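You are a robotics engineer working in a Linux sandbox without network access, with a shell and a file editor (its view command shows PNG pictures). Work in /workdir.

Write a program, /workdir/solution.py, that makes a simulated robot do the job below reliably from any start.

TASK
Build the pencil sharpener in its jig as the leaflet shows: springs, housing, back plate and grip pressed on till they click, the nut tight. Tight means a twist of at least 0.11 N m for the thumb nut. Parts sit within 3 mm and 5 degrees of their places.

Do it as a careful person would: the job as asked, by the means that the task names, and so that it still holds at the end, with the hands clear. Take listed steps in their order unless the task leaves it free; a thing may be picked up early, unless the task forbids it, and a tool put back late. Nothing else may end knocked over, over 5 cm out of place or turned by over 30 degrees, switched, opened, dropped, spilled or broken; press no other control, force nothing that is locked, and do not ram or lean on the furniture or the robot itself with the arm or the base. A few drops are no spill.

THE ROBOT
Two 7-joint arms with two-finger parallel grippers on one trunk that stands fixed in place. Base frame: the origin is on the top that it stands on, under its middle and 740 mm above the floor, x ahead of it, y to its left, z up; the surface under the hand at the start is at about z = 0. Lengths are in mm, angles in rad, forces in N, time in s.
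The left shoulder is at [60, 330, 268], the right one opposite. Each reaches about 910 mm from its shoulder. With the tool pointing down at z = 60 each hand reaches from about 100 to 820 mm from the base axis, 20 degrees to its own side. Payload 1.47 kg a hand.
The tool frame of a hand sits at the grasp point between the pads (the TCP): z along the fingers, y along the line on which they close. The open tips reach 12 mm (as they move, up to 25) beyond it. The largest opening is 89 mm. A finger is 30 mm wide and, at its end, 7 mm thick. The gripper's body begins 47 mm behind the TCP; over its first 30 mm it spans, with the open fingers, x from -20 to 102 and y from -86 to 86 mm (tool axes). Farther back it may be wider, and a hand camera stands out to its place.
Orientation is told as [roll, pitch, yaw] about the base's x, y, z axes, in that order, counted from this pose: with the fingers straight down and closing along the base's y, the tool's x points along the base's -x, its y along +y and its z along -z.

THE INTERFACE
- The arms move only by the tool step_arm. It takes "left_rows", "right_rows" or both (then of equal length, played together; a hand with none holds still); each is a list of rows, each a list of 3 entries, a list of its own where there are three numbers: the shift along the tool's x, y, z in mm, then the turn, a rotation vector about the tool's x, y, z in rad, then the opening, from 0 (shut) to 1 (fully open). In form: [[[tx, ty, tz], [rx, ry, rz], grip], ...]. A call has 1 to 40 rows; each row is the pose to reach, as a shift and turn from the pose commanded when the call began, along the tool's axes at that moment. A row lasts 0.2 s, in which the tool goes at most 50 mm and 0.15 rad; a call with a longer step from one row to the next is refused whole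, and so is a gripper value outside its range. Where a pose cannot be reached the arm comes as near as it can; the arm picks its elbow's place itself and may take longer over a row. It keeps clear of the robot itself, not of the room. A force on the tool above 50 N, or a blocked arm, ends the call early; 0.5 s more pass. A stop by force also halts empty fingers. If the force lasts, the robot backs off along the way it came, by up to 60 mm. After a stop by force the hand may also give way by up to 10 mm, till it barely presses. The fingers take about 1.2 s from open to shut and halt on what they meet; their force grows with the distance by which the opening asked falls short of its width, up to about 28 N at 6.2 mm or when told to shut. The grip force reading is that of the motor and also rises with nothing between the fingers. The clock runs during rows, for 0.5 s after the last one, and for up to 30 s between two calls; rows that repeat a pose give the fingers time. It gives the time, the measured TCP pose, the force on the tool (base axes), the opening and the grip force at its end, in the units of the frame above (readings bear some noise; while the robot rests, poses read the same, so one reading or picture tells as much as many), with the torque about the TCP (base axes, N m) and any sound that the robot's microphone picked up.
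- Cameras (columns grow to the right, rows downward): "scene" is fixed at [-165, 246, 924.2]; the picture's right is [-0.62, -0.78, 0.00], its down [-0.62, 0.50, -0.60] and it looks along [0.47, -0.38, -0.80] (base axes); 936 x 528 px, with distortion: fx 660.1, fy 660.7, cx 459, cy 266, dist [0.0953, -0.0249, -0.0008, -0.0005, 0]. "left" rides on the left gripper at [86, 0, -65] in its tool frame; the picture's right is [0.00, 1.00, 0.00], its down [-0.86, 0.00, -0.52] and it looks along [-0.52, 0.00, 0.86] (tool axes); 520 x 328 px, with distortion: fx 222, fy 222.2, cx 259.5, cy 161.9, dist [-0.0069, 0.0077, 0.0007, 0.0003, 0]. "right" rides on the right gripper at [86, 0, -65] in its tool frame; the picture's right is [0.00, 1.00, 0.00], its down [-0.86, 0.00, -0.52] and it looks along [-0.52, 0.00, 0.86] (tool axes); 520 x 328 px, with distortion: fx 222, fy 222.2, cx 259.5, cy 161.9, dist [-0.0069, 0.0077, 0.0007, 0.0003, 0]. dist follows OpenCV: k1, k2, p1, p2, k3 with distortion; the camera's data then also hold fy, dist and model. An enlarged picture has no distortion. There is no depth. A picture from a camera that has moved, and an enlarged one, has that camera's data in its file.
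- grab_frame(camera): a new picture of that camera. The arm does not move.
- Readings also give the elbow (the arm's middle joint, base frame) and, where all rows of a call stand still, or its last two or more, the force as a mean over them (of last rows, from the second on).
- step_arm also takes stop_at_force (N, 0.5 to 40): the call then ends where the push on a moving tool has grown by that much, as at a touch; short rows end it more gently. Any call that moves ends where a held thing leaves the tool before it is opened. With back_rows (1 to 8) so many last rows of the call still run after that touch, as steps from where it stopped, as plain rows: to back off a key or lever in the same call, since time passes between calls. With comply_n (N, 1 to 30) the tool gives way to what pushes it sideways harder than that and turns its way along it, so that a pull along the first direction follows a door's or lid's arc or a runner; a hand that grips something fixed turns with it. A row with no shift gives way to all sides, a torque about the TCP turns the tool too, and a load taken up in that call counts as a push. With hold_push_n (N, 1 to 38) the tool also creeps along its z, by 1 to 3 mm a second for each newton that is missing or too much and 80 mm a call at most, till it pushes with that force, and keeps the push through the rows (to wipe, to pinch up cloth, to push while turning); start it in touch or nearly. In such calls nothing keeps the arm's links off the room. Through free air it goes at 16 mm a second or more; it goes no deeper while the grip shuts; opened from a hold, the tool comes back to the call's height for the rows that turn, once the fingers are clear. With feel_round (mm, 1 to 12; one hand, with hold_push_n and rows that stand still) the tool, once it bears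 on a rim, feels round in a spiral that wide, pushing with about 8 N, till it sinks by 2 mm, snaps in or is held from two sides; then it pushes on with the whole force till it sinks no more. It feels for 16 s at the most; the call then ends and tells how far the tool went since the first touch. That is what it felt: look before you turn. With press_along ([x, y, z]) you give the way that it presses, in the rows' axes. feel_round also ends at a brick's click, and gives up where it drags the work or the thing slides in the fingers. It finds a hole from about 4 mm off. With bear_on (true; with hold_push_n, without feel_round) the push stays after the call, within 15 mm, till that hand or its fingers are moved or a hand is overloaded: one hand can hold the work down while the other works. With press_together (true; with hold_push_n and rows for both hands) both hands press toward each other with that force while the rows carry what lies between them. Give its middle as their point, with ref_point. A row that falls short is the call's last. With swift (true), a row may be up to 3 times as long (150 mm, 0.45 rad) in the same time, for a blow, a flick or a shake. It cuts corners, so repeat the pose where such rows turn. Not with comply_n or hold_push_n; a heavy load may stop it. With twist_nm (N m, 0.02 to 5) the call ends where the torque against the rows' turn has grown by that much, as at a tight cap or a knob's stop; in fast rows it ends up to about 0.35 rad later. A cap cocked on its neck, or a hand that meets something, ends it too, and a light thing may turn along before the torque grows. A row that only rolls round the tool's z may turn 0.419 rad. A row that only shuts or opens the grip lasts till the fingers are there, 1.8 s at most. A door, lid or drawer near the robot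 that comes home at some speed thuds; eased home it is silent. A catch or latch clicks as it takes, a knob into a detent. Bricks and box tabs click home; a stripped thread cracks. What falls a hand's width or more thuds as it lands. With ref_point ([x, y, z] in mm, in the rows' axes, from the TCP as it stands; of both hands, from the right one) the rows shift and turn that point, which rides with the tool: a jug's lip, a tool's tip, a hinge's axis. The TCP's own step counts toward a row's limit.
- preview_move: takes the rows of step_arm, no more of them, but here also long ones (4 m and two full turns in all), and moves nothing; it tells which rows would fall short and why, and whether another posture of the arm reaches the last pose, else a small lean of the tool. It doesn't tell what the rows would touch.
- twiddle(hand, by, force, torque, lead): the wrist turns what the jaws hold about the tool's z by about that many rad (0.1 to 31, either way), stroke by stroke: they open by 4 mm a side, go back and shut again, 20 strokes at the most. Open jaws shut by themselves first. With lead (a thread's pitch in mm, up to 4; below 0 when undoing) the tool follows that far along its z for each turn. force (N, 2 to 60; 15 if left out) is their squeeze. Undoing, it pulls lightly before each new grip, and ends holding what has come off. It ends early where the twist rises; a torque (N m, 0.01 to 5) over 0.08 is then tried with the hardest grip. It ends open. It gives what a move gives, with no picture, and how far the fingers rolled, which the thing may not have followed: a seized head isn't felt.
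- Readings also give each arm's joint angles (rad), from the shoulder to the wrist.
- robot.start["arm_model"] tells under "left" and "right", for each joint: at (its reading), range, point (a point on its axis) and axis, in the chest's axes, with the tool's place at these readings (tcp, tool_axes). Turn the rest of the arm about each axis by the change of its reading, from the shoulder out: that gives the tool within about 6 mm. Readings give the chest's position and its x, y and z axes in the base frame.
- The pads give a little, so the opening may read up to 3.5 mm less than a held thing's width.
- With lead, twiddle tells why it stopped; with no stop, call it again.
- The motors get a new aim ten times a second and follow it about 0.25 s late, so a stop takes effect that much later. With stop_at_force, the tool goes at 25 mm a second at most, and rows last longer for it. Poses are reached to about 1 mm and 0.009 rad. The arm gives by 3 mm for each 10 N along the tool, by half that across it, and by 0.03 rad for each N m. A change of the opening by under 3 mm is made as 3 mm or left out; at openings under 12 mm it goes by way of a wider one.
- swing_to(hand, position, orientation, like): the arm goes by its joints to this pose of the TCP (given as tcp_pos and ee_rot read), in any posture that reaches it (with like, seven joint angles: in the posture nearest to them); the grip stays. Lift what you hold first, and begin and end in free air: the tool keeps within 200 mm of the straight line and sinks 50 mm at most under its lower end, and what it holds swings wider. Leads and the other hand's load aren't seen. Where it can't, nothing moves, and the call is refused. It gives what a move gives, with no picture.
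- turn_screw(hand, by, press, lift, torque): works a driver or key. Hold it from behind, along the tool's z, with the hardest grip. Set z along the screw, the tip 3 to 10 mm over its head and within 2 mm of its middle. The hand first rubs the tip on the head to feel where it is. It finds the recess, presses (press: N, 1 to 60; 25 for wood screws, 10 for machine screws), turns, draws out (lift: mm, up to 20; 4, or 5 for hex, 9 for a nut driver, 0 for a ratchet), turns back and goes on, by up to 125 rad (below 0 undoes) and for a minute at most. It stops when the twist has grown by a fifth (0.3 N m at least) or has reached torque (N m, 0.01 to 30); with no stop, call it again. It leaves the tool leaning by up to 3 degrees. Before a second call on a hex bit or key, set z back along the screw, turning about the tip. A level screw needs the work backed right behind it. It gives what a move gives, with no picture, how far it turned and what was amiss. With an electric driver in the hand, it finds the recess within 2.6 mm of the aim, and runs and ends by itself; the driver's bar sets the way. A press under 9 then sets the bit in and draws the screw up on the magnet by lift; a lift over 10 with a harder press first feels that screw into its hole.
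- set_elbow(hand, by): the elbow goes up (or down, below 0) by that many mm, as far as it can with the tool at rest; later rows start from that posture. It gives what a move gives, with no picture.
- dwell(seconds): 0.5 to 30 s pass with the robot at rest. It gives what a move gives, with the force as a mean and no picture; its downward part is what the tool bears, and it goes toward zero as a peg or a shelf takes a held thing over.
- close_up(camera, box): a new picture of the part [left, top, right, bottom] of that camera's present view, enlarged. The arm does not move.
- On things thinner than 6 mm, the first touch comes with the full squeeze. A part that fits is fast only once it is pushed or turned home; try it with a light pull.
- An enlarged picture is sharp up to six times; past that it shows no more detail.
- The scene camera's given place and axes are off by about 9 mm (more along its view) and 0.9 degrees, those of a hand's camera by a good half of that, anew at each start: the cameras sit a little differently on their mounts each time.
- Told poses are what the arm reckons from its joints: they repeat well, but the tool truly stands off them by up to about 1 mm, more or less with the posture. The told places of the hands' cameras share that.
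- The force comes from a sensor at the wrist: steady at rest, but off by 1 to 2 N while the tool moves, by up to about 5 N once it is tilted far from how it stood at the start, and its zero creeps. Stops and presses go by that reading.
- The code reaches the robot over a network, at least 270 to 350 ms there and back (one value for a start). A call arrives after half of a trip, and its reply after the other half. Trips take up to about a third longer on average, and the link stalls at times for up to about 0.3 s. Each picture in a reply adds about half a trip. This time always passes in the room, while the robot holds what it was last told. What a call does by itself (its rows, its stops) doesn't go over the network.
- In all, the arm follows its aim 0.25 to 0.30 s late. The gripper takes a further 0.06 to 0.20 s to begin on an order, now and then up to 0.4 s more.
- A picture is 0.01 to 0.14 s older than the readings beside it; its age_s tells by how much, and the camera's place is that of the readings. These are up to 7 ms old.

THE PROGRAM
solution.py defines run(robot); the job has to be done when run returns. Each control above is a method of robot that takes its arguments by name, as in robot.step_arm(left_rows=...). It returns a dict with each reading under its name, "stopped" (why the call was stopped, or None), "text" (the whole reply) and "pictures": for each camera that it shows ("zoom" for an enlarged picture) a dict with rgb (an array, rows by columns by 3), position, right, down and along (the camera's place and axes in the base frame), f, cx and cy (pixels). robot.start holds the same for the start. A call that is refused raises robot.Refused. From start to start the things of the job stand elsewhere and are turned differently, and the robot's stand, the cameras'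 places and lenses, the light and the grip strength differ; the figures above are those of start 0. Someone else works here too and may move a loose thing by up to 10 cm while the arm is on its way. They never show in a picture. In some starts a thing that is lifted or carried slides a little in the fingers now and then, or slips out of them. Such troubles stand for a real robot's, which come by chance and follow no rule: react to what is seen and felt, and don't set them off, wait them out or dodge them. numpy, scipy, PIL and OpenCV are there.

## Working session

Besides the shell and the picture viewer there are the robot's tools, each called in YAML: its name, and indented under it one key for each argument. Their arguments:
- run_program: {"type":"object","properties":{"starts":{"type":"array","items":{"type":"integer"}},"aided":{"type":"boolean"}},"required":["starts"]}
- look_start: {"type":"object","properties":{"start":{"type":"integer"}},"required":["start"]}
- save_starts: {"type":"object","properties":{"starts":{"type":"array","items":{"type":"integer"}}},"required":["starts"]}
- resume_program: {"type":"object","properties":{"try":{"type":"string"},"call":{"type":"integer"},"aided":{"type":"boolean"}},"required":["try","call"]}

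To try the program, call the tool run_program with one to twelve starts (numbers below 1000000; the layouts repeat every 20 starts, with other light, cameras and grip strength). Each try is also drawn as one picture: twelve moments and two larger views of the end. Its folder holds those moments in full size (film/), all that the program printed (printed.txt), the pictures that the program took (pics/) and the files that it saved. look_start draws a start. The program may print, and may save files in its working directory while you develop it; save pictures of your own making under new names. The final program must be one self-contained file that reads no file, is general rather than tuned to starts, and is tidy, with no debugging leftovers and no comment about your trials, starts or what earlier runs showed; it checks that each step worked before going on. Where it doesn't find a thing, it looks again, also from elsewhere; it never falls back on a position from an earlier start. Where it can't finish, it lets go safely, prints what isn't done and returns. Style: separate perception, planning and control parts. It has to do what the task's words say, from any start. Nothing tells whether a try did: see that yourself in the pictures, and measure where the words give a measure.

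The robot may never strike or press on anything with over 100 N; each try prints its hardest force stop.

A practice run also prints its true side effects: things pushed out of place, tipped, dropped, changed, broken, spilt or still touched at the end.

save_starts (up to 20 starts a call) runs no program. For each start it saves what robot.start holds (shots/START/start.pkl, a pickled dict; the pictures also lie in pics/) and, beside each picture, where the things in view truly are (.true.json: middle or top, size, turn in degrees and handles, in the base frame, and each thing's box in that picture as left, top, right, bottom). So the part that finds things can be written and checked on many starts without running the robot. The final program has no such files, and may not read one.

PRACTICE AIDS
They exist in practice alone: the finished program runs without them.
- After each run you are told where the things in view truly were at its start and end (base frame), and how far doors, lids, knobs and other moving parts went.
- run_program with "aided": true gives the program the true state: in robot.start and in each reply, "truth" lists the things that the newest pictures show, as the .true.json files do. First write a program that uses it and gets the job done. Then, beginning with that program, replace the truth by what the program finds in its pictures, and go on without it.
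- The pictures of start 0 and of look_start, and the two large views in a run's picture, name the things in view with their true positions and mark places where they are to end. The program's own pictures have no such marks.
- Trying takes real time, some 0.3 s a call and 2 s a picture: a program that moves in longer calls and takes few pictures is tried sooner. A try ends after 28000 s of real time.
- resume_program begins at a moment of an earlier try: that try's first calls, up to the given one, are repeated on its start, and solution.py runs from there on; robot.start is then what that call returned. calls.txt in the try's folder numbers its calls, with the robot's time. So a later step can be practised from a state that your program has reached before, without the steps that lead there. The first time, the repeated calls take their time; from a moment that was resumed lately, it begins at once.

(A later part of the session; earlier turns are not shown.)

```bash
cd /workdir; cat src/38_world.py src/40_plan.py
```

```text
class World:
    """Where the things stand, which parts are still on their pegs, and which are in the jig."""

    AREA = np.array([(-280, -580), (220, 520)])
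    SEEN = 0.3

    def __init__(self, bases):
        self.stand = [(TRUNK, flat())] + [(ARM_BASE, flat(*base)) for base in bases]
        self.poses, self.last_seen, self.pegged, self.fitted = {}, {}, list(PEGS), []
        self.table = np.zeros((0, 2))

    @property
    def frame(self):
        """The jig's frame, or a place ahead of the robot as long as the jig isn't found."""
        return self.poses.get(JIG, flat(280))

    @property
    def top(self):
        """The height of what is built so far."""
        return max(self.poses[part][2, 3] + part.shape.height for part in [JIG, *self.fitted])

    def bodies(self, *without):
        return [(thing.shape, pose) for thing, pose in self.poses.items() if thing not in without]

    def around(self, pose, *without):
        """The bodies that may hide something at this place."""
        return [(shape, at) for shape, at in self.stand + self.bodies(LEAFLET, *without) if distance(at, pose) < shape.radius + 140]

    def members(self, thing):
        """The thing itself and what sits fast on it."""
        riders = {BLOCK: self.pegged, JIG: [part for part in self.fitted if part not in TURNING]}
        return [thing] + riders.get(thing, [])

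    def shape(self, thing):
        """A thing's shape with all that sits fast on it."""
        if thing is BLOCK:
            return joined([(BLOCK.shape, flat())] + [(part.shape, PEGS[part]) for part in self.pegged])
        if thing is JIG and self.fitted:
            return joined([(part.shape, inverse(self.frame) @ self.poses[part]) for part in self.members(JIG)])
        return thing.shape

    def holder(self, part):
        return BLOCK if part in self.pegged else part

    def loose(self):
        """The things that stand on the table by themselves, the largest first."""
        things = [BLOCK] + [part for part in STEPS if part not in self.pegged + self.fitted]
        return sorted(things, key=lambda thing: -len(thing.shape.tops) * thing.shape.spacing ** 2)

    def put(self, thing, pose):
        """Notes where a thing is; what is on the block or in the jig goes with it."""
        if thing is BLOCK:
            self.poses.update({part: pose @ PEGS[part] for part in self.pegged})
        if thing is JIG:
            self.poses.update({part: pose @ inverse(self.frame) @ self.poses[part] for part in self.fitted})
        self.poses[thing] = self.last_seen[thing] = pose
        if abs(pose[2, 3]) < 3:
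            self.table = np.r_[self.table, apply(pose, thing.shape.corners[::3])[:, :2]]

    def forget(self, thing):
        for member in self.members(thing):
            self.poses.pop(member, None)

    def lift(self, part):
        """Notes that a part is in a hand."""
        self.forget(part)
        self.pegged = [other for other in self.pegged if other is not part]

    def cells(self):
        """Points all over the part of the table where things may stand."""
        return apply(self.frame, at_height(grid(*self.AREA, 25), 0))

    def spot(self, thing, views):
        """Searches the views for a thing whose place isn't known."""
        cells = self.cells()[:, :2]
        fit = search(views, self.shape(thing), thing.turns, cells.min(0), cells.max(0), self.stand + self.bodies())
        if fit.score > thing.sure:
            self.put(thing, flat(*fit.pose[:2, 3], TABLE_HEIGHT, yaw_of(fit.pose)))

    def review(self, views):
        """Forgets the loose things that these views don't show where they were."""
        for thing in self.loose():
            if thing in self.poses:
                shape, pose = self.shape(thing), self.poses[thing]
                others = self.around(pose, *self.members(thing))
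                if share_in_view(views, shape, pose, others) > 0.8:
                    fit = examine(views, shape, pose, thing.turns, others)
                    if fit.score < 0.8 * thing.sure or distance(fit.pose, pose) > 6:
                        self.forget(thing)

    def locate(self, thing, views, doubt):
        """Measures a thing's place from near by, given how far off it may be; tells whether it is there."""
        shape, pose = self.shape(thing), self.poses[thing]
        spread = (doubt, doubt, 0.1, 1e-4, 1e-4, 1e-4 if thing.turns == ROUND else 0.03 * doubt)
        widths = (2.5, 1.5, 0.8, 0.4, 0.2, 0.2)[0 if doubt > 2 else 1:]
        fit = refine(views, shape, pose, spread, self.around(pose, *self.members(thing)), widths)
        if fit.score > self.SEEN:
            self.put(thing, upright(fit.pose))
        return fit.score > self.SEEN

    def locate_jig(self, views, extra):
        others = extra + [(part.shape, self.poses[part]) for part in self.fitted if part in TURNING]
        fit = refine(views, self.shape(JIG), self.frame, (0.7, 0.7, 0.3, 1e-4, 1e-4, 0.003), others, (0.8, 0.4, 0.2, 0.2))
        if fit.score > self.SEEN:
            self.put(JIG, upright(fit.pose))

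    def locate_fitted(self, part, views, extra):
        """Measures how a part sits in the jig.  The spindle leans in its bush and turns by itself."""
        pose = self.poses[part]
        others = extra + self.around(pose, part)
        if part is SPINDLE:
            fit, *turned = (refine(views, part.shape, pose @ flat(yaw=turn), (0.4, 0.4, 0.05, 0.015, 0.015, 0.1), others,
                                   (1.2, 0.8, 0.4, 0.2, 0.15), pivot=pose @ flat(z=10)) for turn in (0, -0.25, 0.25))
            fit = best_of(turned) if best_of(turned).score > fit.score + 0.02 else fit
        else:
            spread = (0.5, 0.5, 0.05, 1e-4, 1e-4, 1e-4 if part.turns == ROUND else 0.03)
            fit = refine(views, part.shape, pose, spread, others, (0.8, 0.4, 0.2, 0.2))
        if fit.score > 0.9 * part.sure:
            self.poses[part] = fit.pose
        if part is SPINDLE and ROLLER in self.fitted:
            self.poses[ROLLER] = self.target(ROLLER, SPINDLE, 28)

    def seated(self, part, views):
        """Whether the views show a part in its seat."""
        pose = self.poses[part]
        spread = (1, 1, 0.3, 0.015, 0.03 if part is CRANK else 0.015, 1e-4 if part.turns == ROUND else 0.05)
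        fit = refine(views, part.shape, pose, spread, self.around(pose, part))
        if fit.score < self.SEEN or distance(fit.pose, pose) > 2.2:
            return False
        if part not in (CRANK, NUT):
            self.locate_fitted(part, views, [])
        return True

    def locate_crank(self, views):
        """Finds which way the crank points; gives the angle from its place, or None."""
        seat = self.frame @ CRANK.seat
        others = self.around(seat, CRANK, GRIP)
        shape = joined([(CRANK.shape, flat())] + [(GRIP.shape, inverse(CRANK.seat) @ GRIP.seat)] * (GRIP in self.fitted))
        guesses = likeliest(views, shape, [seat @ flat(yaw=yaw) for yaw in np.arange(0, 2 * np.pi, 0.1)], others, 4)
        fit = best_of(refine(views, shape, guess, (0.5, 0.5, 0.3, 0.005, 0.03, 0.1), others) for guess in guesses)
        if fit.score < self.SEEN:
            return None
        self.poses[CRANK] = flat(*fit.pose[:2, 3], seat[2, 3], yaw_of(fit.pose))
        self.poses.update({part: self.poses[CRANK] @ inverse(CRANK.seat) @ part.seat for part in (NUT, GRIP) if part in self.fitted})
        return wrap(yaw_of(fit.pose) - yaw_of(seat))

    def locate_held(self, part, grasp, held, views):
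        """A part's pose in the hand's frame, and whether it has slid from how it was held.  It slides in the plane of the pads."""
        hand = views[0].hand
        pose, pivot = hand @ held, hand @ flat(-grasp.aside, 0, 6 - finger_reach(grasp.width))
        others, twist = self.around(pose, part), 1e-4 if part.turns == ROUND else 0.1
        firm = refine(views, part.shape, pose, (1, 1, 0.2, 0.003, 0.01, twist if part is SPINDLE else twist / 5), others, pivot=pivot)

        def slides(shifts, drops, tips):
            return [shifted(pivot @ flat(x) @ leaning(tip) @ inverse(pivot) @ pose, dz=-drop) for x, drop, tip in product(shifts, drops, tips)]

        guesses = slides([0], (0, 5), (0, -0.2, 0.2))
        if firm.score < 0.5:
            guesses += likeliest(views, part.shape, slides((-6, 0, 6), range(0, 36, 5), np.linspace(-0.9, 0.9, 13)), others, 6)
        loose = best_of(refine(views, part.shape, guess, (3, 1, 3, 0.003, 0.12, twist), others, (2, 1.2, 0.8, 0.4, 0.2, 0.2), pivot)
                        for guess in guesses)
        slid = loose.score > firm.score + 0.08
        fit = loose if slid else firm
        return replace(fit, pose=inverse(hand) @ fit.pose), slid

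    def target(self, part, base, height):
        """Where a part has to go, judged by the part that it meets on its way down from that height."""
        seat = self.frame @ part.seat
        met, last = (self.poses[other] @ inverse(other.seat) @ part.seat for other in (base, part.halts[-1][1]))
        turns_with_it = part.turns != ROUND and part.halts[-1][1].turns != ROUND
        return flat(*apply(met, (0, 0, height / 2))[:2], seat[2, 3], yaw_of(last if turns_with_it else seat))


# =============================================================================
# Planning
# =============================================================================

def polar(base, hand):
    """A hand pose about an arm's base: radius, azimuth, height, turn (0 with the camera outermost) and lean."""
    dx, dy = hand[:2, 3] - base
    azimuth, heading = np.arctan2(dy, dx), yaw_of(hand)
    axis = (flat(yaw=-heading) @ hand)[:3, 2]
    return np.array([np.hypot(dx, dy), azimuth, hand[2, 3], wrap(heading - azimuth - np.pi), np.arctan2(-axis[0], axis[2])])


def from_polar(base, radius, azimuth, z, turn=0.0, lean=0.0):
    return flat(*base, 0, azimuth) @ flat(radius, 0, z, np.pi + turn) @ leaning(lean)


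def turned(base, pose, turn):
    """An upright hand at that pose's place, with this turn."""
    return from_polar(base, *polar(base, pose)[:3], turn)


def drawn_back(hand, height):
    return hand @ flat(z=height / hand[2, 2])


def over_table(hand, opening):
    """The hand's pose, raised if any of the hand would be under the table's top."""
    lowest = apply(hand, [(x, 0, box[4]) for box in hand_boxes(opening) for x in box[:2]])[:, 2].min()
    return shifted(hand, dz=max(0.0, TABLE_HEIGHT - lowest))


class Kinematics:
    """An arm's joints.  The arm is always kept with its elbow straight above the line from its base to its wrist."""

    FREE = [0, 1, 3, 4, 5, 6]
    SHOULDER, ELBOW, WRIST = 1, 3, 5

    def __init__(self, model, chest):
        self.rest, self.limits = np.array(model["at"]), np.array(model["range"])
        self.points, self.axes = np.add(model["point"], chest), unit(np.array(model["axis"]))
        self.hand = rigid(Rotation.from_matrix(np.transpose(model["tool_axes"]) * TOOL_AXES).as_matrix(), np.add(model["tcp"], chest))
        self.base = self.points[0, :2]

    def chain(self, angles):
        """The hand's pose, and each joint's place and axis."""
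        pose, points, axes = np.eye(4), [], []
        for point, axis, turn in zip(self.points, self.axes, Rotation.from_rotvec(self.axes * np.c_[angles - self.rest]).as_matrix()):
            points.append(apply(pose, point))
            axes.append(pose[:3, :3] @ axis)
            pose = pose @ rigid(turn, point - turn @ point)
        return pose @ self.hand, np.array(points), np.array(axes)

    def skeleton(self, angles):
        """Points along the arm from the shoulder to the hand."""
        hand, points, _ = self.chain(angles)
        knots = [*points[[self.SHOULDER, self.ELBOW, self.WRIST]], *apply(hand, [(0, 0, 220), (-30, 0, 60), (0, 0, 30)])]
        return np.vstack([np.linspace(a, b, 8) for a, b in zip(knots, knots[1:])])

    def solve(self, goal):
        """The joint angles for a hand pose, or None."""
        _, azimuth, _, turn, _ = polar(self.base, goal)
        angles = np.array([azimuth * np.sign(self.axes[0, 2]), 0.0, 0.0, 2.0, 0.0, 1.15, 0.0])
        angles[6] = turn * np.sign(self.chain(angles)[2][6, 2])
        for _ in range(40):
            pose, points, axes = self.chain(angles)
            miss = np.r_[goal[:3, 3] - pose[:3, 3], 300 * to_vector(goal @ inverse(pose))[3:]]
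            if np.abs(miss).max() < 0.2:
                angles[[4, 6]] = wrap(angles[[4, 6]])
                inside = (angles > self.limits[:, 0] + 0.02) & (angles < self.limits[:, 1] - 0.02)
                return angles if inside.all() else None
            jacobian = np.c_[np.cross(axes, pose[:3, 3] - points), 300 * axes][self.FREE].T
            step = jacobian.T @ np.linalg.solve(jacobian @ jacobian.T + 100 * np.eye(6), miss)
            angles[self.FREE] += step / max(1.0, 3 * np.abs(step).max())
        return None


class Obstacles:
    """Points that a hand has to keep away from, given in clouds with a margin each."""

    def __init__(self, clouds):
        self.points = np.vstack([points for points, _ in clouds])
        self.margins = np.concatenate([np.full(len(points), margin) for points, margin in clouds])

    def room(self, boxes, hands, enough=10.0):
        """The least distance beyond the margins from a hand, made of these boxes, at any of these poses."""
        boxes = np.array(boxes)
        low, high = boxes[:, [0, 2, 4]], np.c_[boxes[:, [1, 3]], np.full(len(boxes), 290)]
        least = enough
        for hand in hands:
            local = apply(inverse(hand), self.points)
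            near = np.maximum(low.min(0) - local, local - high.max(0)).max(1) < self.margins + least
            if near.any():
                outside = np.maximum(low - local[near, None], local[near, None] - high).clip(0)
                gaps = np.linalg.norm(outside, axis=2).min(1)
                least = min(least, float((gaps - self.margins[near] - (gaps == 0)).min()))
            if least < 0:
                break
        return least

    def spare(self, skeleton, radius=55.0):
        """Whether an arm's links between the elbow and the hand keep clear of all but its own shoulder."""
        tall = (self.points[:, 2] > 200) & (np.linalg.norm(self.points[:, :2] - skeleton[0, :2], axis=1) > 100)
        links = skeleton[8:24]
        return bool((np.linalg.norm(links[:, None] - self.points[tall], axis=2) - self.margins[tall] > radius).all())


class Way:
    """From where a hand is to a goal: straight moves up to a height, stops round the arm's base, straight moves down.

    To get past the trunk, the hand may go round tucked in close to the base.
    """

    def __init__(self, arm, goal, height, tucked):
        self.base, self.height, self.tucked, self.slow = arm.base, height, tucked, False
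        self.rise, self.descent = self.ramp(arm.aim), self.ramp(goal)[::-1]
        first, last = polar(self.base, self.rise[-1]), polar(self.base, self.descent[0])
        self.places = np.linspace(first, last, 2 + int(abs(last[1] - first[1]) / 1.2))
< truncated lines 291-298 >
... = max(z, self.height)
        lifted = shifted(hand, dz=min(height - z, 40 if radius < 260 else 120))
        radius, turn = np.clip(radius, 260, 700 - 0.4 * height), np.clip(turn, -2.95, 2.95)
        return [lifted, from_polar(self.base, radius, azimuth, height, turn, lean if 0 < lean < 0.65 else 0.0)]

    def slowed(self, bulge, turn):
        """The same way by close stops for straight moves, bulging to one side; the hand swings to this turn for them, and back."""
        places = np.vstack([self.places[0], *(np.linspace(a, b, 6)[1:] for a, b in zip(self.places, self.places[1:]))])
        side = unit((self.stops[-1] - self.stops[0])[[1, 0], 3] * (1, -1))
        lane = [turned(self.base, shifted(from_polar(self.base, *place), *bulge * np.sin(angle) * side), turn) @ leaning(place[4])
                for place, angle in zip(places, np.linspace(0, np.pi, len(places)))]
        way = copy(self)
        way.stops, way.slow = [self.stops[0], *lane, self.stops[-1]], True
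        return way

    def risk(self, things, load):
        """Grows with the height, with the length, and most with the stretch on which the part hangs over other things."""
        points = np.array([(stop @ load.held)[:2, 3] for stop in steps_along(self.stops[1:-1], 10, 9)])
        over = things.query(points)[0] < min(load.pick.part.shape.radius, 40) + 12
        return self.height + np.linalg.norm(np.diff(points, axis=0), axis=1) @ (over[1:] + 0.15)


@dataclass
class Pick:
    """A way to take a part; turn is that between the part as it lies and its look-alike that the grasp refers to."""
    arm: "Arm"
    part: Part
    grasp: Grasp
    turn: float
    to_fit: bool
    cost: float

    def hand(self, pose):
        return pose @ flat(yaw=self.turn) @ self.grasp.hand

    def hover(self, pose, top):
        """The hand drawn back from its grasp, with the tips well over that height."""
        return drawn_back(self.hand(pose), top + 25 - pose[2, 3] - self.grasp.tip)


@dataclass
class Load:
    """A part in a hand: how it was taken, its pose in the hand's frame then and now, and how often it was tried in its seat.

    doubt is how much lower it may hang if the camera has lost track of it.
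    """
    pick: Pick
    taken: np.ndarray
    held: np.ndarray
    tries: int = 0
    doubt: float = 0.0

    @property
    def ready(self):
        """Whether the part is held as it has to be to be fitted.  The spindle can't be set down and taken again."""
        slide = self.held @ self.pick.grasp.hand
        spot = inverse(self.pick.grasp.hand) @ flat(self.pick.grasp.x, self.pick.grasp.y, self.pick.grasp.tip)
        askew = self.doubt or tilt_of(slide) > 0.1 or distance(slide @ spot, spot) > 3.5
        return self.pick.part is SPINDLE or (self.pick.to_fit and self.tries < 2 and not askew)

    @property
    def pose(self):
        return self.pick.arm.pose @ self.held

    @property
    def box(self):
        corners = apply(self.held, self.pick.part.shape.corners)
        (x0, y0, z0), (x1, y1, _) = corners.min(0), corners.max(0)
        return x0, x1, y0, y1, z0 - self.doubt

    def hand_for(self, pose):
        """The hand's pose that brings the part there; the hand stays upright unless the part has tipped in it."""
        return pose @ inverse(self.held if tilt_of(self.held) > 0.03 else upright(self.held))


class Planner:
    """Chooses grasps, ways, places to look from and places to set a part down."""

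    ROOM_ENDS = np.array([420, 570])
    # Lean, aside and gape of a grasp.  Wide open, the fingers reach farther round the robot's base.
    SLANTS = ([(lean, aside, 12) for lean, aside in ((0, 0), (0.15, 8), (0.3, 12), (0.45, 13), (0.6, 14), (0.3, 7), (0.36, 4), (0.4, 1))]
              + [(0.5, aside, gape) for aside in (12, 9, 6, 3, 1, -1) for gape in (45, 90)])
    MOST_TURN = 2.85

    def __init__(self, world, builder, helper):
        self.world, self.builder, self.helper = world, builder, helper
        self.refused, self.bumps = [], []
        self.parked = {arm: arm.joints.skeleton(arm.joints.solve(self.parking(arm))) for arm in (builder, helper)}

    def obstacles(self, arm, margin=0.0, without=()):
        """The things on the table, the robot's stand, and the other arm where it is parked."""
        clouds = [(apply(pose, shape.tops), margin) for shape, pose in self.world.bodies(*without)]
        clouds += [(apply(pose, shape.tops), 0.0) for shape, pose in self.world.stand]
        return Obstacles(clouds + [(self.parked[self.helper if arm is self.builder else self.builder], 60.0)])

    def has_room(self, arm, angles, obstacles):
        """Whether the elbow and the hand stay inside the work area, and the links clear of the obstacles."""
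        skeleton = arm.joints.skeleton(angles)
        return (apply(inverse(self.world.frame), skeleton)[:, :2] < self.ROOM_ENDS).all() and obstacles.spare(skeleton)

    def can_stand(self, arm, hand):
        angles = arm.joints.solve(hand)
        return angles is not None and self.has_room(arm, angles, self.obstacles(arm, without=self.world.poses))

    def reaches(self, arm, hand, opening=30.0):
        """Near its base an arm gets a little farther in than its usual posture allows; the finger tips are kept off the bases."""
        radius, azimuth, z, turn, lean = polar(arm.base, hand)
        tips = apply(hand, list(product((-16, 16), (-opening / 2, opening / 2), [-finger_reach(opening)])))
        if min(np.linalg.norm(tips - (*each.base, 58), axis=1).min() for each in self.parked) < 82:
            return False
        if abs(turn) > self.MOST_TURN or any(arm is who and distance(hand, pose) < 12 and np.trace(hand @ inverse(pose)) > 3.985
                                              for who, pose in self.refused):
            return False
        return self.can_stand(arm, from_polar(arm.base, radius + (38 if radius < 230 else 0), azimuth, z, turn, lean))

    def route(self, arm, goal, boxes, load):
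        """A clear way to a pose, or None.  An empty hand takes the lowest one; a part is carried low and over bare table."""
        obstacles, lowest = self.obstacles(arm, 12.0), min(box[4] for box in boxes)
        levels = (60, 100, 150, 220, 290)[0 if load else 1:] if LEAFLET in self.world.poses else (290,)
        ways = [Way(arm, goal, level - lowest, tucked) for tucked in (False, True) for level in levels]
        if load:
            things = cKDTree(obstacles.points[:, :2])
            slow = [way.slowed(bulge, turn) for way in ways for turn in way.places[[-1, 0], 3]
                    for bulge in ([0] if way.tucked else (0, 40, -40, 80, -80, 120, -120))]
            ways = sorted(slow, key=lambda way: (way.tucked, way.risk(things, load))) + ways
        cramped = []
        for way in ways:
            if obstacles.room(boxes, steps_along(way.descent, 30, 0.3)) > 0 and self.can_swing(arm, way.stops, boxes, obstacles):
                if obstacles.room(boxes, steps_along(way.rise, 30, 0.3)) > 0:
                    return way
                cramped.append(way)
        return max(cramped, key=lambda way: way.height, default=None)

    def can_swing(self, arm, stops, boxes, obstacles):
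        """Whether the arm keeps clear as it goes by its joints from one of these poses to the next."""
        if obstacles.room(boxes, stops) <= 0:
            return False
        postures = [arm.joints.solve(stop) for stop in stops]
        if any(angles is None for angles in postures):
            return False
        passed = [angles for a, b in zip(postures, postures[1:]) for angles in np.linspace(a, b, 3 + int(np.abs(b - a).max() / 0.12))[1:]]
        return (obstacles.room(boxes, (arm.joints.chain(angles)[0] for angles in passed)) > 0
                and all(self.has_room(arm, angles, obstacles) for angles in passed[::-2]))

    @staticmethod
    def parking(arm):
        return from_polar(arm.base, 260, 0, 600)

    def options(self, part, pose, to_fit):
        """All ways to take a part: by the builder as it has to be held to be fitted, or else by either arm in any way."""
        turns = np.arange(part.turns) * 2 * np.pi / part.turns
        if part.turns == ROUND:
            turns += polar(self.builder.base, pose)[1] - yaw_of(pose)
        if to_fit:
            seat = self.world.frame @ part.seat
            usable = [grasp for grasp in part.grasps if self.reaches(self.builder, seat @ grasp.hand)]
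            holds = [(self.builder, grasp, 0.8 * rank) for rank, grasp in enumerate(usable[:1] if part.turns > 1 else usable)]
        else:
            own = [*part.handles, *part.grasps] if part.turns == 1 else part.handles or part.grasps[:1]
            holds = [(arm, replace(grasp, lean=lean, aside=aside, gape=gape), 0.7 * (grasp.width < 10) + 3 * (arm is self.helper)
                      + 3 * lean + max(0.0, (PAD_HALF_WIDTH - aside) * np.tan(lean) - 1.5) / 2 + (gape - 12) / 150)
                     for arm in (self.builder, self.helper) for grasp in own for lean, aside, gape in self.SLANTS]
        picks = [Pick(arm, part, grasp, turn, to_fit, cost) for arm, grasp, cost in holds for turn in turns]
        for pick in picks:
            hand = pick.hand(pose)
            pick.cost += 0.25 * abs(polar(pick.arm.base, hand)[3])
            pick.cost += sum(1.5 for bump in self.bumps if distance(bump, hand) < 25 and abs(bump[:3, 1] @ hand[:3, 1]) > 0.98)
        return sorted(picks, key=lambda pick: pick.cost)

    def best_pick(self, part, pose, to_fit):
        """The cheapest way to take a part at that pose, a tight one costing more; None if there is none."""
        obstacles = {arm: self.obstacles(arm, without=[part]) for arm in (self.builder, self.helper)}
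        itself = Obstacles([(apply(pose, part.shape.tops), 0.0)])
        best = None
        for pick in self.options(part, pose, to_fit):
            if best and pick.cost > best.cost:
                break
            boxes, hands = hand_boxes(pick.grasp.opening), [pick.hand(pose), pick.hover(pose, pose[2, 3] + part.shape.height)]
            room = obstacles[pick.arm].room(boxes, hands)
            pick.cost += 0.3 * max(0.0, 8 - room)
            if (room > 2 and (not best or pick.cost < best.cost) and itself.room(boxes, hands[:1]) > 1
                    and self.reaches(pick.arm, hands[0], pick.grasp.opening)):
                best = pick
        return best

    def pick(self, part):
        pose = self.world.poses[part]
        return self.best_pick(part, pose, True) or (None if part is SPINDLE else self.best_pick(part, pose, False))

    def spots(self, load):
        """Hand poses at which to set the held part down so that the builder can take it to fit it; near and roomy ones first."""
        arm, part, table = load.pick.arm, load.pick.part, self.world.table
        obstacles = self.obstacles(arm)
        taken = cKDTree(obstacles.points[obstacles.points[:, 2] < 130, :2])
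        cells = grid(table.min(0), table.max(0), 20)
        radii = np.linalg.norm(cells - self.builder.base, axis=1)
        apart = np.min([np.linalg.norm(cells - pose[:2, 3], axis=1) for _, pose in self.world.stand], axis=0)
        room = taken.query(cells)[0]
        usable = (Delaunay(table).find_simplex(cells) >= 0) & (radii > 235) & (radii < 640) & (apart > 170) & (room > 25)
        costs = np.linalg.norm(cells - arm.aim[:2, 3], axis=1) - 6 * room.clip(0, 25 + part.shape.radius)
        carried = arm.aim @ load.held
        middle = apply(carried, part.shape.corners).mean(0)[:2]
        for dearest, count in ((0.65, 60), (3.0, 300)):
            for cell, eighth in product(cells[usable][np.argsort(costs[usable])[:count]], (0, 1, -1, 2, -2, 3, -3, 4)):
                move = flat(*cell, TABLE_HEIGHT - carried[2, 3], eighth * np.pi / 4) @ flat(*-middle)
                pose = upright(move @ carried)
                hand = over_table(load.hand_for(pose), load.pick.grasp.width)
                if (taken.query(apply(pose, part.shape.tops)[:, :2])[0].min() > 15
                        and obstacles.room(hand_boxes(load.pick.grasp.width + 12), [hand]) > 6 and self.reaches(arm, hand)):
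                    again = self.best_pick(part, pose, True)
                    if again and again.cost < dearest:
                        yield hand

    def viewpoints(self, cells, wanted):
        """Poses from which the builder's camera sees most of the wanted cells of the table, best first."""
        arm, options = self.builder, []
        focal, centre, _ = arm.lens
        bodies = self.world.stand + self.world.bodies(LEAFLET, *STEPS)
        for radius, azimuth in ((r, a) for r in (290, 400, 520) for a in np.arange(-2.4, 2.5, 0.4)):
            for turn in (-2.4, -1.2, 0.0, 1.2, 2.4):
                hand = from_polar(arm.base, radius, azimuth, Arm.LOOKOUT_HEIGHT, turn)
                if (apply(inverse(self.world.frame), hand[:3, 3]) < (*World.AREA[1] + 50, np.inf)).all():
                    camera = hand @ arm.mount
                    local = apply(inverse(camera), cells)
                    pixels = centre + focal * local[:, :2] / np.maximum(local[:, 2:], 1.0)
                    seen = ((pixels > (15, 15)) & (pixels < (505, 225))).all(1) & (np.linalg.norm(local, axis=1) < 640)
                    seen[seen] = ~hidden(cells[seen], camera[:3, 3], bodies)
                    options.append((hand, seen))
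        return [hand for hand, seen in sorted(options, key=lambda option: -wanted[option[1]].sum())]

    def calibration_views(self, arm):
        """Poses round the jig that show it from all sides."""
        above = self.world.frame @ flat(-21, 0, max(160, self.world.top + 50), np.pi)
        return [above @ flat(0, side) for side in (-130, 130)] + [turned(arm.base, above, turn) for turn in (-2.3, -0.75, 0.8, 2.35)]

    def over_nut(self, turn):
        """The builder's pose with the fingers beside the thumb nut, clear of the crank."""
        return turned(self.builder.base, self.world.frame @ flat(z=NUT.seat[2, 3] + 5.5 + finger_reach(24)), turn)

    def crank_stop(self):
        """The helper's way to where its shut fingers lie in the crank's path, and the turn and angle of a stroke clear of it."""
        frame, helper = self.world.frame, self.helper
        for azimuth in (1.48, 1.1, 1.85, 0.7):
            stop = frame @ flat(yaw=azimuth) @ flat(39, 0, 100) @ leaning(-1.2) @ flat(z=finger_reach(0), yaw=-np.pi / 2)
            way = [shifted(stop @ flat(z=90), dz=120), stop @ flat(z=90), stop]
            obstacles = self.obstacles(helper, 5.0, [JIG, *self.world.fitted])
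            if (all(self.can_stand(helper, pose) for pose in way)
                    and self.can_swing(helper, [helper.aim, way[0]], hand_boxes(0), obstacles)):
                towards = wrap(yaw_of(frame) + azimuth - polar(self.builder.base, frame)[1])
                first, last = max((towards - 1.1, -2.8), (2.8, towards + 1.1), key=lambda span: span[0] - span[1])
                return way, first, min(2.2, first - last)
        return None
```

```bash
cd /workdir; sed -n 100,130p src/40_plan.py; cat src/50_control.py
```

```text
    def spare(self, skeleton, radius=55.0):
        """Whether an arm's links between the elbow and the hand keep clear of all but its own shoulder."""
        tall = (self.points[:, 2] > 200) & (np.linalg.norm(self.points[:, :2] - skeleton[0, :2], axis=1) > 100)
        links = skeleton[8:24]
        return bool((np.linalg.norm(links[:, None] - self.points[tall], axis=2) - self.margins[tall] > radius).all())


class Way:
    """From where a hand is to a goal: straight moves up to a height, stops round the arm's base, straight moves down.

    To get past the trunk, the hand may go round tucked in close to the base.
    """

    def __init__(self, arm, goal, height, tucked):
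        self.base, self.height, self.tucked, self.slow = arm.base, height, tucked, False
        self.rise, self.descent = self.ramp(arm.aim), self.ramp(goal)[::-1]
        first, last = polar(self.base, self.rise[-1]), polar(self.base, self.descent[0])
        self.places = np.linspace(first, last, 2 + int(abs(last[1] - first[1]) / 1.2))
        if tucked:
            self.places = np.array([first, *((185, *place[1:]) for place in self.places), last])
        self.stops = [from_polar(self.base, *place) for place in self.places]

    def ramp(self, hand):
        """From a pose up to where the arm can swing."""
        radius, azimuth, z, turn, lean = polar(self.base, hand)
        height = max(z, self.height)
        lifted = shifted(hand, dz=min(height - z, 40 if radius < 260 else 120))
        radius, turn = np.clip(radius, 260, 700 - 0.4 * height), np.clip(turn, -2.95, 2.95)
        return [lifted, from_polar(self.base, radius, azimuth, height, turn, lean if 0 < lean < 0.65 else 0.0)]

    def slowed(self, bulge, turn):
# =============================================================================
# Control
# =============================================================================

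class Setback(Exception):
    """Something went wrong in a step, which is then begun again."""


class Unreachable(Setback):
    """The arm can't get to a pose."""


class Stuck(Exception):
    """A step can't be done."""


class Arm:
    """One arm with its gripper and camera.  It keeps count of the pose last commanded, as rows start from that."""

    ROW_SHIFT, CARRYING_SHIFT, ROW_TURN, ROWS = 45.0, 24.0, 0.14, 40
    LOOKOUT_HEIGHT = 330.0

    def __init__(self, robot, side):
        self.robot, self.side = robot, side
        self.reading = robot.start
        self.joints = Kinematics(robot.start["arm_model"][side], robot.start["chest position"])
        self.base = self.joints.base
        self.aim, self.grip = self.pose, 1.0
        picture = robot.start["pictures"][side]
        self.told_mount = inverse(self.pose) @ rigid(camera_axes(picture), picture["position"])
        self.mount, self.calibrated = self.told_mount, False
        self.lens = picture["f"], np.array([picture["cx"], picture["cy"]]), np.array(picture["rgb"].shape[1::-1])
        self.load_width = None
        self.sounds = []

    def read(self, name):
        return np.array(self.reading[f"{self.side}_{name}"], float)

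    @property
    def pose(self):
        return rigid(Rotation.from_euler("xyz", self.read("ee_rot")).as_matrix(), self.read("tcp_pos"))

    @property
    def opening(self):
        return float(self.read("grip_width"))

    def call(self, control, **arguments):
        """Orders a move; returns why it was stopped, or None."""
        try:
            self.reading = getattr(self.robot, control)(**arguments)
        except self.robot.Refused as refusal:
            raise Unreachable(f"the {self.side} arm refused a move: {refusal}") from refusal
        if self.reading.get("heard"):
            self.sounds.append(self.reading["heard"])
        return self.reading["stopped"]

    def check_load(self):
        if self.load_width is not None and self.opening < self.load_width - min(3.5, self.load_width / 2):
            self.load_width = None
            raise Setback("the part slipped out of the fingers")

    def rows(self, poses):
        steps = [to_vector(inverse(self.aim) @ pose) for pose in poses]
        return {f"{self.side}_rows": [[(TOOL_AXES * s[:3]).tolist(), (TOOL_AXES * s[3:]).tolist(), self.grip] for s in steps]}

    def can_follow(self, poses):
        """Whether the joints, and the robot's own body, let the hand pass through these poses."""
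        path = steps_along([self.aim, *poses], self.ROW_SHIFT, self.ROW_TURN)[:self.ROWS]
        return "every row is in reach" in self.robot.preview_move(**self.rows(path))["text"]

    def follow(self, poses, stride=ROW_SHIFT, **options):
        """Moves through the poses in straight lines; returns why the move ended early, or None."""
        path = steps_along([self.aim, *poses], stride, self.ROW_TURN)
        for first in range(0, len(path), self.ROWS):
            part = path[first:first + self.ROWS]
            stopped = self.call("step_arm", **self.rows(part), **options)
            if not stopped and distance(self.pose, part[-1]) > 15:
                stopped = "the arm fell short"
            self.aim = nearest_on([self.aim, *part], self.pose) if stopped else part[-1]
            self.check_load()
            if stopped:
                return stopped
        return None

    def go(self, poses, **options):
        """A move that has to get through."""
        stopped = self.follow(poses, **options)
        if stopped:
            raise Setback(f"a move of the {self.side} arm ended early: {stopped}")

    def swing(self, goal):
        """Goes by the joints, into the posture with the elbow straight above the line from the base to the hand."""
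        like = self.joints.solve(goal)
        stopped = self.call("swing_to", hand=self.side, position=goal[:3, 3].tolist(), like=None if like is None else like.tolist(),
                            orientation=Rotation.from_matrix(goal[:3, :3]).as_euler("xyz").tolist())
        self.aim = self.pose if stopped else goal
        self.check_load()
        if stopped:
            raise Setback(f"a swing of the {self.side} arm ended early: {stopped}")

    def arrive(self, goal, wiggle=0.025):
        """Comes to the pose from a little above and aside in yaw, since very small steps are not made."""
        for _ in range(3):
            stopped = self.follow([goal @ flat(0, 0, 3.5, wiggle), goal], stop_at_force=6)
            miss = to_vector(inverse(goal) @ self.pose)
            if stopped or (np.hypot(*miss[:2]) < 0.3 and np.abs(miss[3:]).max() < 0.006):
                break
            self.aim = self.pose

    def open_to(self, width):
        self.grip, self.load_width = float(np.clip(width / FULL_OPENING, 0, 1)), None
        self.call("step_arm", **self.rows([self.aim]))

    def press(self, most=30.0, step=3.0):
        """Pushes straight down till there is a click, and eases off; tells whether it clicked.

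        The arm bends outwards as it pushes, so the aim leans inwards to match.
        """
        start, rest, heard = self.pose, self.read("ft_force"), len(self.sounds)
        outward = unit(start[:2, 3] - self.base)
        for _ in range(9):
            force = self.read("ft_force") - rest
            if "snap" in self.sounds[heard:] or force[2] > most:
                break
            drift = self.pose[:2, 3] - start[:2, 3] - 0.15 * force[:2]
            self.follow([shifted(self.aim, *(-0.25 * step * outward - 0.7 * drift), -step)] * 2)
        self.follow([shifted(start, dz=self.pose[2, 3] - start[2, 3] - 0.5)])
        return "snap" in self.sounds[heard:]

    def roll(self, angle, **options):
        """Shuts the fingers and turns about the hand's axis, anticlockwise as seen from above."""
        self.grip = 0.0
        turns = np.r_[np.zeros(7), np.linspace(0, angle, 2 + int(abs(angle) / 0.405))[1:]]
        rows = [[[0, 0, 0], [0, 0, -turn], self.grip] for turn in turns.tolist()]
        stopped = self.call("step_arm", **{f"{self.side}_rows": rows}, **options)
        self.aim = self.pose
        return stopped

    def twiddle(self, angle, lead, torque):
        stopped = self.call("twiddle", hand=self.side, by=angle, lead=lead, torque=torque)
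        self.aim, self.grip = self.pose, self.opening / FULL_OPENING
        return stopped

    def picture(self, box):
        picture = self.robot.close_up(camera=self.side, box=[float(v) for v in box])["pictures"]["zoom"]
        hand = rigid(camera_axes(picture) @ self.told_mount[:3, :3].T, self.read("tcp_pos"))
        return View(picture, hand, self.mount, self.opening)

    def picture_of(self, points, margin=4.0):
        """The largest picture that holds these points."""
        focal, centre, size = self.lens
        local = apply(inverse(self.pose @ self.mount), points)
        pixels = (centre + focal * local[:, :2] / np.maximum(local[:, 2:], 1.0)).clip(0, size)
        low, high = pixels.min(0) - margin, pixels.max(0) + margin
        span = size * np.clip(((high - low) / size).max(), 1 / 6, 1)
        corner = ((low + high - span) / 2).clip(0, size - span)
        return self.picture([*corner, *(corner + span)])

    def whole_picture(self):
        return self.picture([0, 0, *self.lens[2]])

    def panorama(self):
        """Enlarged pictures of all that lies above the fingers in the camera's view."""
        return [self.picture([left, top, left + 200, top + 126]) for top in (0, 114) for left in (0, 160, 320)]


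def camera_axes(picture):
    return Rotation.from_matrix(np.c_[picture["right"], picture["down"], picture["along"]]).as_matrix()


def nearest_on(path, pose):
    """The pose on the path that lies nearest to the given one."""
    options = []
    for a, b in zip(path, path[1:]):
        run = b[:3, 3] - a[:3, 3]
        options.append(between(a, b, np.clip((pose[:3, 3] - a[:3, 3]) @ run / (run @ run + 1e-9), 0, 1)))
    return min(options, key=lambda option: np.linalg.norm(to_vector(inverse(option) @ pose) * [1, 1, 1, 30, 30, 30]))
```

```bash
cd /workdir; cat src/60_job.py
```

```text
# =============================================================================
# The job
# =============================================================================

class Job:
    """The right arm builds.  The left one fetches what the right can't take, and stops the crank while the nut is tightened."""

    TRIES = 7
    CLEAR_HEIGHT = 95.0
    THREAD_PITCH, NUT_TORQUE = 0.8, 0.16
    PROBES = [(0, 0)] + [(r * np.cos(a), r * np.sin(a)) for r, first in ((0.7, 0), (0.8, 0.8), (1.5, 0.4))
                         for a in first + np.array([0, 2, 1, 3]) * np.pi / 2]

    def __init__(self, robot):
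        self.builder, self.helper = Arm(robot, "right"), Arm(robot, "left")
        self.world = World([self.builder.base, self.helper.base])
        self.planner = Planner(self.world, self.builder, self.helper)
        self.arm, self.load = self.helper, None
        self.todo = [("find the jig", self.find_jig), ("find the parts", self.find_parts)]
        for part in STEPS:
            self.todo.append((f"fit the {part.name}", partial(self.add, part)))
            if part is NUT:
                self.todo += [("run the nut down", self.run_nut_down), ("tighten the nut", self.tighten_nut)]
            if part in (NUT, GRIP):
                self.todo.append(("turn the crank to its place", self.set_crank))
        self.todo.append(("take the hands away", self.withdraw))

    def run(self):
        while self.todo:
            self.persist(*self.todo[0])
            self.todo.pop(0)

    def persist(self, name, step):
        for attempt in range(self.TRIES):
            try:
                if attempt:
                    self.back_off()
                return step()
            except Setback as setback:
                print(f"Setback in '{name}': {setback}.")
        raise Stuck(f"can't {name}")

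    # ----- Getting about -----

    def use(self, arm):
        """Hands the work area over to an arm."""
        if arm is not self.arm:
            self.travel(self.arm, self.planner.parking(self.arm), 0)
            self.arm = arm

    def travel(self, arm, goal, opening=None, beyond=()):
        """Takes a hand to a pose, feeling its way wherever it is low; it has to be able to go on to the poses beyond."""
        boxes = hand_boxes(arm.opening) + ([] if opening is None else hand_boxes(opening)) + ([self.load.box] if self.load else [])
        way = self.planner.route(arm, goal, boxes, self.load)
        if way is None:
            raise Unreachable(f"the {arm.side} arm has no clear way")
        stride = Arm.CARRYING_SHIFT if self.load else Arm.ROW_SHIFT
        arm.go(way.rise, stride=stride)
        if way.slow:
            arm.swing(way.stops[1])
            arm.go(way.stops[2:-1], stride=stride)
        for stop in way.stops[-1 if way.slow else 1:]:
            arm.swing(stop)
        if opening is not None and abs(opening - arm.opening) > 2:
            arm.open_to(opening)
        if distance(arm.aim, goal) > 1 or beyond:
            if not arm.can_follow([*way.descent, goal, *beyond]):
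                raise Unreachable(f"the {arm.side} arm can't reach the place")
            path = steps_along([*way.descent, goal], 20, 0.1)
            free = [pose for pose in path if pose[2, 3] + min(box[4] for box in boxes) > self.CLEAR_HEIGHT]
            if free:
                arm.go(free[1::2] + free[-1:], stride=stride)
            if len(free) < len(path):
                arm.go(path[len(free):], stop_at_force=7)

    def travel_to_any(self, arm, goals, opening=None):
        """Goes to the first of these poses that the arm can get to, and returns it."""
        for goal in islice((goal for goal in goals if self.planner.reaches(arm, goal)), 25):
            with suppress(Unreachable):
                self.travel(arm, goal, opening)
                return goal
        raise Unreachable(f"the {arm.side} arm can't get to any of the places")

    def back_off(self):
        """After a setback, lifts the hand clear of the work and notes whether it has lost its part."""
        arm, load = self.arm, self.load
        if load and arm.load_width is None:
            self.world.last_seen[load.pick.part], self.load = load.pose, None
        if JIG in self.world.poses and distance_across(arm.aim, self.world.frame) < 110:
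            lowest = self.load.box[4] if self.load else -finger_reach(arm.opening)
            arm.go([shifted(arm.aim, dz=max(0.0, self.world.top + 15 - arm.aim[2, 3] - lowest))], stop_at_force=12)

    def withdraw(self):
        self.travel(self.arm, turned(self.arm.base, self.world.frame @ flat(z=Arm.LOOKOUT_HEIGHT), 0))

    # ----- Finding things -----

    def survey(self, things, near, stations=9):
        """Looks over the table, first near a place, till the things are found; returns those that aren't."""
        world, cells, views = self.world, self.world.cells(), []
        wanted = np.exp(-np.linalg.norm(cells[:, :2] - near[:2, 3], axis=1) / (400 if len(things) > 1 else 150))
        self.use(self.builder)
        for _ in range(stations):
            self.travel_to_any(self.builder, self.planner.viewpoints(cells, wanted), 0)
            fresh = self.builder.panorama()
            views += fresh
            world.review(fresh)
            for thing in world.loose() if JIG in world.poses else [JIG]:
                if thing not in world.poses:
                    world.spot(thing, views[-18:] if self.builder.calibrated else fresh)
            if all(thing in world.poses for thing in things):
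                break
            for view in fresh:
                wanted[view.sample(view.free_of(world.stand), cells) > 0.5] *= 0.05
        return [thing for thing in things if thing not in world.poses]

    def find_jig(self):
        world, arm = self.world, self.builder
        world.forget(JIG)
        if self.survey([JIG], world.frame):
            raise Stuck("the jig is nowhere to be seen")
        self.travel(arm, world.frame @ flat(-20, 0, Arm.LOOKOUT_HEIGHT), 0)
        view = arm.whole_picture()
        leaflet = find_leaflet(view, world.frame)
        if leaflet.score > LEAFLET.sure:
            world.put(LEAFLET, leaflet.pose)
        self.calibrate(arm)
        if LEAFLET in world.poses:
            view.pose = view.hand @ arm.mount
            world.put(LEAFLET, find_leaflet(view, world.frame).pose)

    def calibrate(self, arm):
        """Measures how an arm's camera sits, from pictures of the jig."""
        world, views = self.world, []
        for goal in self.planner.calibration_views(arm):
            with suppress(Unreachable):
                self.travel_to_any(arm, [goal], FULL_OPENING)
                views.append(self.picture_of(JIG, 12))
        if len(views) < 3:
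            raise Setback("the jig can't be seen from enough sides")
        fit, mount = calibrate(views, world.shape(JIG), world.frame, world.around(world.frame, *world.members(JIG)), arm.mount)
        if fit.score < 0.47:
            raise Setback("the pictures of the jig don't agree")
        arm.mount, arm.calibrated = mount, True
        if arm is self.builder:
            world.put(JIG, upright(fit.pose))

    def find_parts(self):
        self.survey(self.world.loose(), self.world.frame, 6)

    def picture_of(self, thing, margin=4.0):
        return self.arm.picture_of(apply(self.world.poses[thing], self.world.shape(thing).corners), margin)

    # ----- Taking and setting down -----

    def add(self, part):
        """Brings a part into its seat.  One that isn't held as it has to be is set down in a good place and taken again."""
        for _ in range(8):
            if part in self.world.fitted:
                return self.inspect(part)
            if not self.load:
                self.take(part)
            elif self.load.ready:
                self.fit()
            else:
                self.set_down()
        raise Setback(f"the {part.name} can't be brought to hand")

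    def take(self, part):
        world, holder = self.world, self.world.holder(part)
        if holder not in world.poses and self.survey([holder], world.last_seen.get(holder, world.frame)):
            raise Stuck(f"the {part.name} is nowhere to be seen")
        try:
            pick = self.approach(part)
            for thing in dict.fromkeys([holder, part]):
                if not world.locate(thing, [self.picture_of(thing, 12)], 3 if thing is holder else 1):
                    raise Setback(f"the {thing.name} isn't where it was")
            self.grasp(pick)
        except Setback:
            world.forget(world.holder(part))
            raise

    def approach(self, part):
        """Brings a hand above a part, ready to take it; returns how."""
        world = self.world
        for _ in range(12):
            pick, pose = self.planner.pick(part), world.poses[part]
            if pick is None:
                break
            self.use(pick.arm)
            if not pick.arm.calibrated:
                self.calibrate(pick.arm)
            top = max(world.poses[thing][2, 3] + thing.shape.height for thing in world.members(world.holder(part)))
            try:
                self.travel(pick.arm, pick.hover(pose, top), pick.grasp.opening, [pick.hand(pose)])
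                return pick
            except Unreachable:
                self.planner.refused.append((pick.arm, pick.hand(pose)))
        self.planner.refused.clear()
        raise Setback(f"there is no way to take the {part.name}")

    def grasp(self, pick):
        """From above a part: goes down round it, makes sure that it is still there, shuts the fingers and lifts it."""
        world, arm, part = self.world, pick.arm, pick.part
        hand = pick.hand(world.poses[part])
        if arm.follow([drawn_back(hand, arm.aim[2, 3] - hand[2, 3]), hand], stop_at_force=6) and distance(arm.pose, hand) > 1.5:
            self.planner.bumps.append(hand)
            raise Setback(f"the fingers met something beside the {part.name}")
        if not world.locate(part, [self.picture_of(part)], 1) or distance(pick.hand(world.poses[part]), hand) > 3.5:
            raise Setback(f"the {part.name} isn't between the fingers")
        arm.open_to(0)
        views = [self.picture_of(part)]
        held = inverse(views[0].hand) @ world.poses[part] @ flat(yaw=pick.turn)
        fit, slid = world.locate_held(part, pick.grasp, held, views)
        if fit.score < World.SEEN or not -5 < arm.opening - pick.grasp.width < 2.5:
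            arm.open_to(pick.grasp.opening)
            raise Setback(f"the fingers didn't get hold of the {part.name}")
        world.lift(part)
        self.load, arm.load_width = Load(pick, fit.pose if slid else held, fit.pose), arm.opening
        arm.go([drawn_back(arm.aim, 35 + 25 * pick.grasp.lean)], stop_at_force=12)
        self.measure_load()

    def measure_load(self, views=None):
        load, part = self.load, self.load.pick.part
        corners = apply(load.pose, part.shape.corners)
        fit, slid = self.world.locate_held(part, load.pick.grasp, load.taken, views or [self.arm.picture_of(corners, 15)])
        if slid or fit.score < World.SEEN:
            fit, slid = self.world.locate_held(part, load.pick.grasp, load.taken, [self.arm.picture_of(corners, 50)])
        if fit.score < World.SEEN:
            load.doubt = 30.0
            raise Setback(f"the {part.name} isn't seen in the fingers")
        load.taken, load.held, load.doubt = fit.pose if slid else load.taken, fit.pose, 0.0

    def release(self, pose, gap, rise):
        """Lets the part go where it stands, and draws the fingers up."""
        pick, self.load = self.load.pick, None
        self.world.put(pick.part, pose)
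        pick.arm.open_to(pick.grasp.width + gap)
        pick.arm.go([shifted(pick.arm.aim, dz=rise)], stride=15)

    def set_down(self):
        arm, load = self.arm, self.load
        with suppress(Setback):
            self.measure_load()
        above = self.travel_to_any(arm, (shifted(hand, dz=20 + load.doubt) for hand in self.planner.spots(load)))
        arm.follow([shifted(above, dz=-23 - load.doubt)], stop_at_force=4)
        if above[2, 3] - arm.pose[2, 3] < 15:
            arm.go([shifted(above, dz=20)])
            raise Setback(f"something is in the way of the {load.pick.part.name}")
        self.release(flat(*load.pose[:2, 3], TABLE_HEIGHT, yaw_of(load.pose)), 10, 35)

    # ----- Fitting -----

    def fit(self):
        world, arm, load = self.world, self.builder, self.load
        part = load.pick.part
        height, base = part.halts[0]
        target = world.target(part, base, height)
        self.travel(arm, load.hand_for(shifted(target, dz=max(height + 10, world.top + 18 - target[2, 3]))))
        self.measure_load()
        for number, (height, base) in enumerate(part.halts):
            if number:
                self.feel_down(target, height, height + 1.5)
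            target = self.line_up(height, base)
        self.feel_down(target, part.rest if part.slides_home else part.rest - 2.5, part.rest + 1.4)
        if part.clicks and not arm.press():
            load.tries += 1
            raise Setback(f"the {part.name} didn't click")
        rest = flat(z=part.rest) if part is NUT else leaning(CRANK_SAG * (part is CRANK))
        world.fitted.append(part)
        self.release(flat(*load.pose[:2, 3], target[2, 3], yaw_of(load.pose)) @ rest, 5, 45)

    def line_up(self, height, base):
        """Halts the part above its seat, measures it and what it has to meet, and brings the two in line; returns the seat."""
        world, arm, load = self.world, self.builder, self.load
        part = load.pick.part
        halt = load.hand_for(shifted(world.target(part, base, height), dz=height)) @ flat(part.peek)
        arm.follow([shifted(halt, dz=arm.aim[2, 3] - halt[2, 3]), halt], stop_at_force=5)
        if distance(arm.pose, halt) > 3:
            raise Setback(f"the {part.name} met something above its seat")
        both = np.r_[apply(load.pose, part.shape.corners), apply(world.frame @ part.seat, part.shape.corners)]
        views = [self.picture_of(JIG), arm.picture_of(both, 2)]
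        self.measure_load(views)
        if not load.ready:
            raise Setback(f"the {part.name} has slid in the fingers")
        extra = [(part.shape, views[0].hand @ load.held)]
        world.locate_jig(views, extra)
        if base is not JIG:
            world.locate_fitted(base, views, extra)
        target = world.target(part, base, height)
        arm.arrive(load.hand_for(shifted(target, dz=height)), 0.025 if height > 20 or part.turns == ROUND else 0.0)
        return target

    def feel_down(self, target, goal, enough):
        """Lowers the part towards a height above its seat; where it catches before it is low enough, it is tried a little aside."""
        arm, load = self.builder, self.load
        part = load.pick.part
        probes = [shifted(target, dx, dy) for dx, dy in self.PROBES]
        if part is CRANK:
            probes[1:1] = [target @ flat(yaw=turn) for turn in (0.14, -0.14)]
        for number, probe in enumerate(probes):
            hand = load.hand_for(probe)
            if number:
                arm.go([shifted(arm.aim, dz=2.5)])
                arm.arrive(shifted(hand, dz=arm.pose[2, 3] - hand[2, 3]), 0.0)
            gently = part.touch < 2 and arm.aim[2, 3] - hand[2, 3] < goal + 12
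            arm.follow([shifted(hand, dz=goal)], 0.4 if gently else Arm.ROW_SHIFT, stop_at_force=part.touch if gently else max(part.touch, 3))
            if arm.pose[2, 3] - hand[2, 3] < enough:
                return
        load.tries += 1
        raise Setback(f"the {part.name} catches on something")

    def inspect(self, part):
        """Looks, from several sides if need be, whether a part that was let go sits in its seat."""
        world, arm = self.world, self.builder
        for turn in (None, -1.2, 1.2):
            if turn is not None:
                self.travel(arm, turned(arm.base, flat(*world.poses[part][:2, 3], world.top + 45), turn))
            views = [self.picture_of(part, 10)]
            if part in (ROLLER, RING, HOUSING, BACK, COLLAR):
                views.append(arm.picture_of(apply(world.poses[SPINDLE], [(0, 0, 50), (0, 0, 84)]), 12))
                world.locate_fitted(SPINDLE, views, [])
            if world.seated(part, views):
                return
        world.fitted.remove(part)
        world.forget(part)
        raise Setback(f"the {part.name} isn't in its seat")

    # ----- The nut and the crank -----

    def hand_over_nut(self, turn):
        """Brings the builder's open fingers beside the nut."""
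        arm, goal = self.builder, self.planner.over_nut(turn)
        if distance(arm.aim, goal) > 8:
            self.travel(arm, shifted(goal, dz=40), 34)
            arm.go([goal], stop_at_force=6)
        else:
            arm.open_to(34)
            arm.swing(goal)

    def crank_angle(self):
        """How far the crank stands from its place, as seen from beside the nut."""
        for turn in (2.6, 0.8, -1.2):
            self.hand_over_nut(turn)
            view = self.builder.picture_of(apply(self.world.frame @ CRANK.seat, at_height(circle(0, 0, 55), 12)))
            angle = self.world.locate_crank([view])
            if angle is not None:
                return angle
        raise Setback("the crank isn't seen")

    def stroke(self, sweep):
        """Turns the nut clockwise.  The hand bears down on it meanwhile, which brakes the spindle."""
        self.hand_over_nut(2.6)
        return self.builder.roll(-sweep, hold_push_n=6, twist_nm=0.06)

    def run_nut_down(self):
        """Turns the nut till the crank turns with it."""
        for _ in range(7):
            self.stroke(5.2)
        angle = self.crank_angle()
        for _ in range(8):
            sweep = float(np.clip(angle % (2 * np.pi), 1.5, 5.2))
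            stopped, expected = self.stroke(sweep), angle - sweep
            angle = self.crank_angle()
            if stopped or abs(wrap(angle - expected)) < 0.4:
                return
        raise Setback("the nut doesn't come down on the crank")

    def set_crank(self, tolerance=0.02):
        """Turns the crank to its place by the nut."""
        for _ in range(5):
            angle = self.crank_angle()
            if abs(angle) < tolerance:
                return
            self.hand_over_nut(angle / 2)
            self.builder.roll(-angle)
        raise Setback("the crank doesn't stay in its place")

    def tighten_nut(self):
        """Twists the nut while the helper's fingers stand in the crank's way."""
        helper = self.helper
        self.set_crank(0.5)
        plan = self.planner.crank_stop()
        if plan is None:
            raise Stuck("the left hand can't get to the crank")
        (high, ready, stop), turn, angle = plan
        self.hand_over_nut(turn)
        helper.swing(high)
        try:
            helper.go([ready, stop @ flat(z=30)])
            helper.go([stop], stop_at_force=6)
            for _ in range(12):
                self.hand_over_nut(turn)
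                if "torque asked for" in (self.builder.twiddle(angle, self.THREAD_PITCH, self.NUT_TORQUE) or ""):
                    break
            else:
                raise Setback("the nut doesn't get tight")
        finally:
            helper.go([ready, high], stride=20)
            helper.swing(self.planner.parking(helper))
        self.crank_angle()
        if not self.world.seated(NUT, [self.picture_of(NUT, 10)]):
            raise Setback("the nut doesn't sit on the crank")

    # ----- Giving up -----

    def let_go(self):
        """Sets down what is held, and takes the hand away."""
        with suppress(Setback):
            self.back_off()
        with suppress(Setback):
            if self.load:
                self.set_down()
        with suppress(Setback):
            self.withdraw()


def run(robot):
    job = Job(robot)
    try:
        job.run()
        print("The sharpener is built.")
    except Stuck as reason:
        job.let_go()
        print(f"Stopped: {reason}. Not done: {'; '.join(name for name, _ in job.todo)}.")
```

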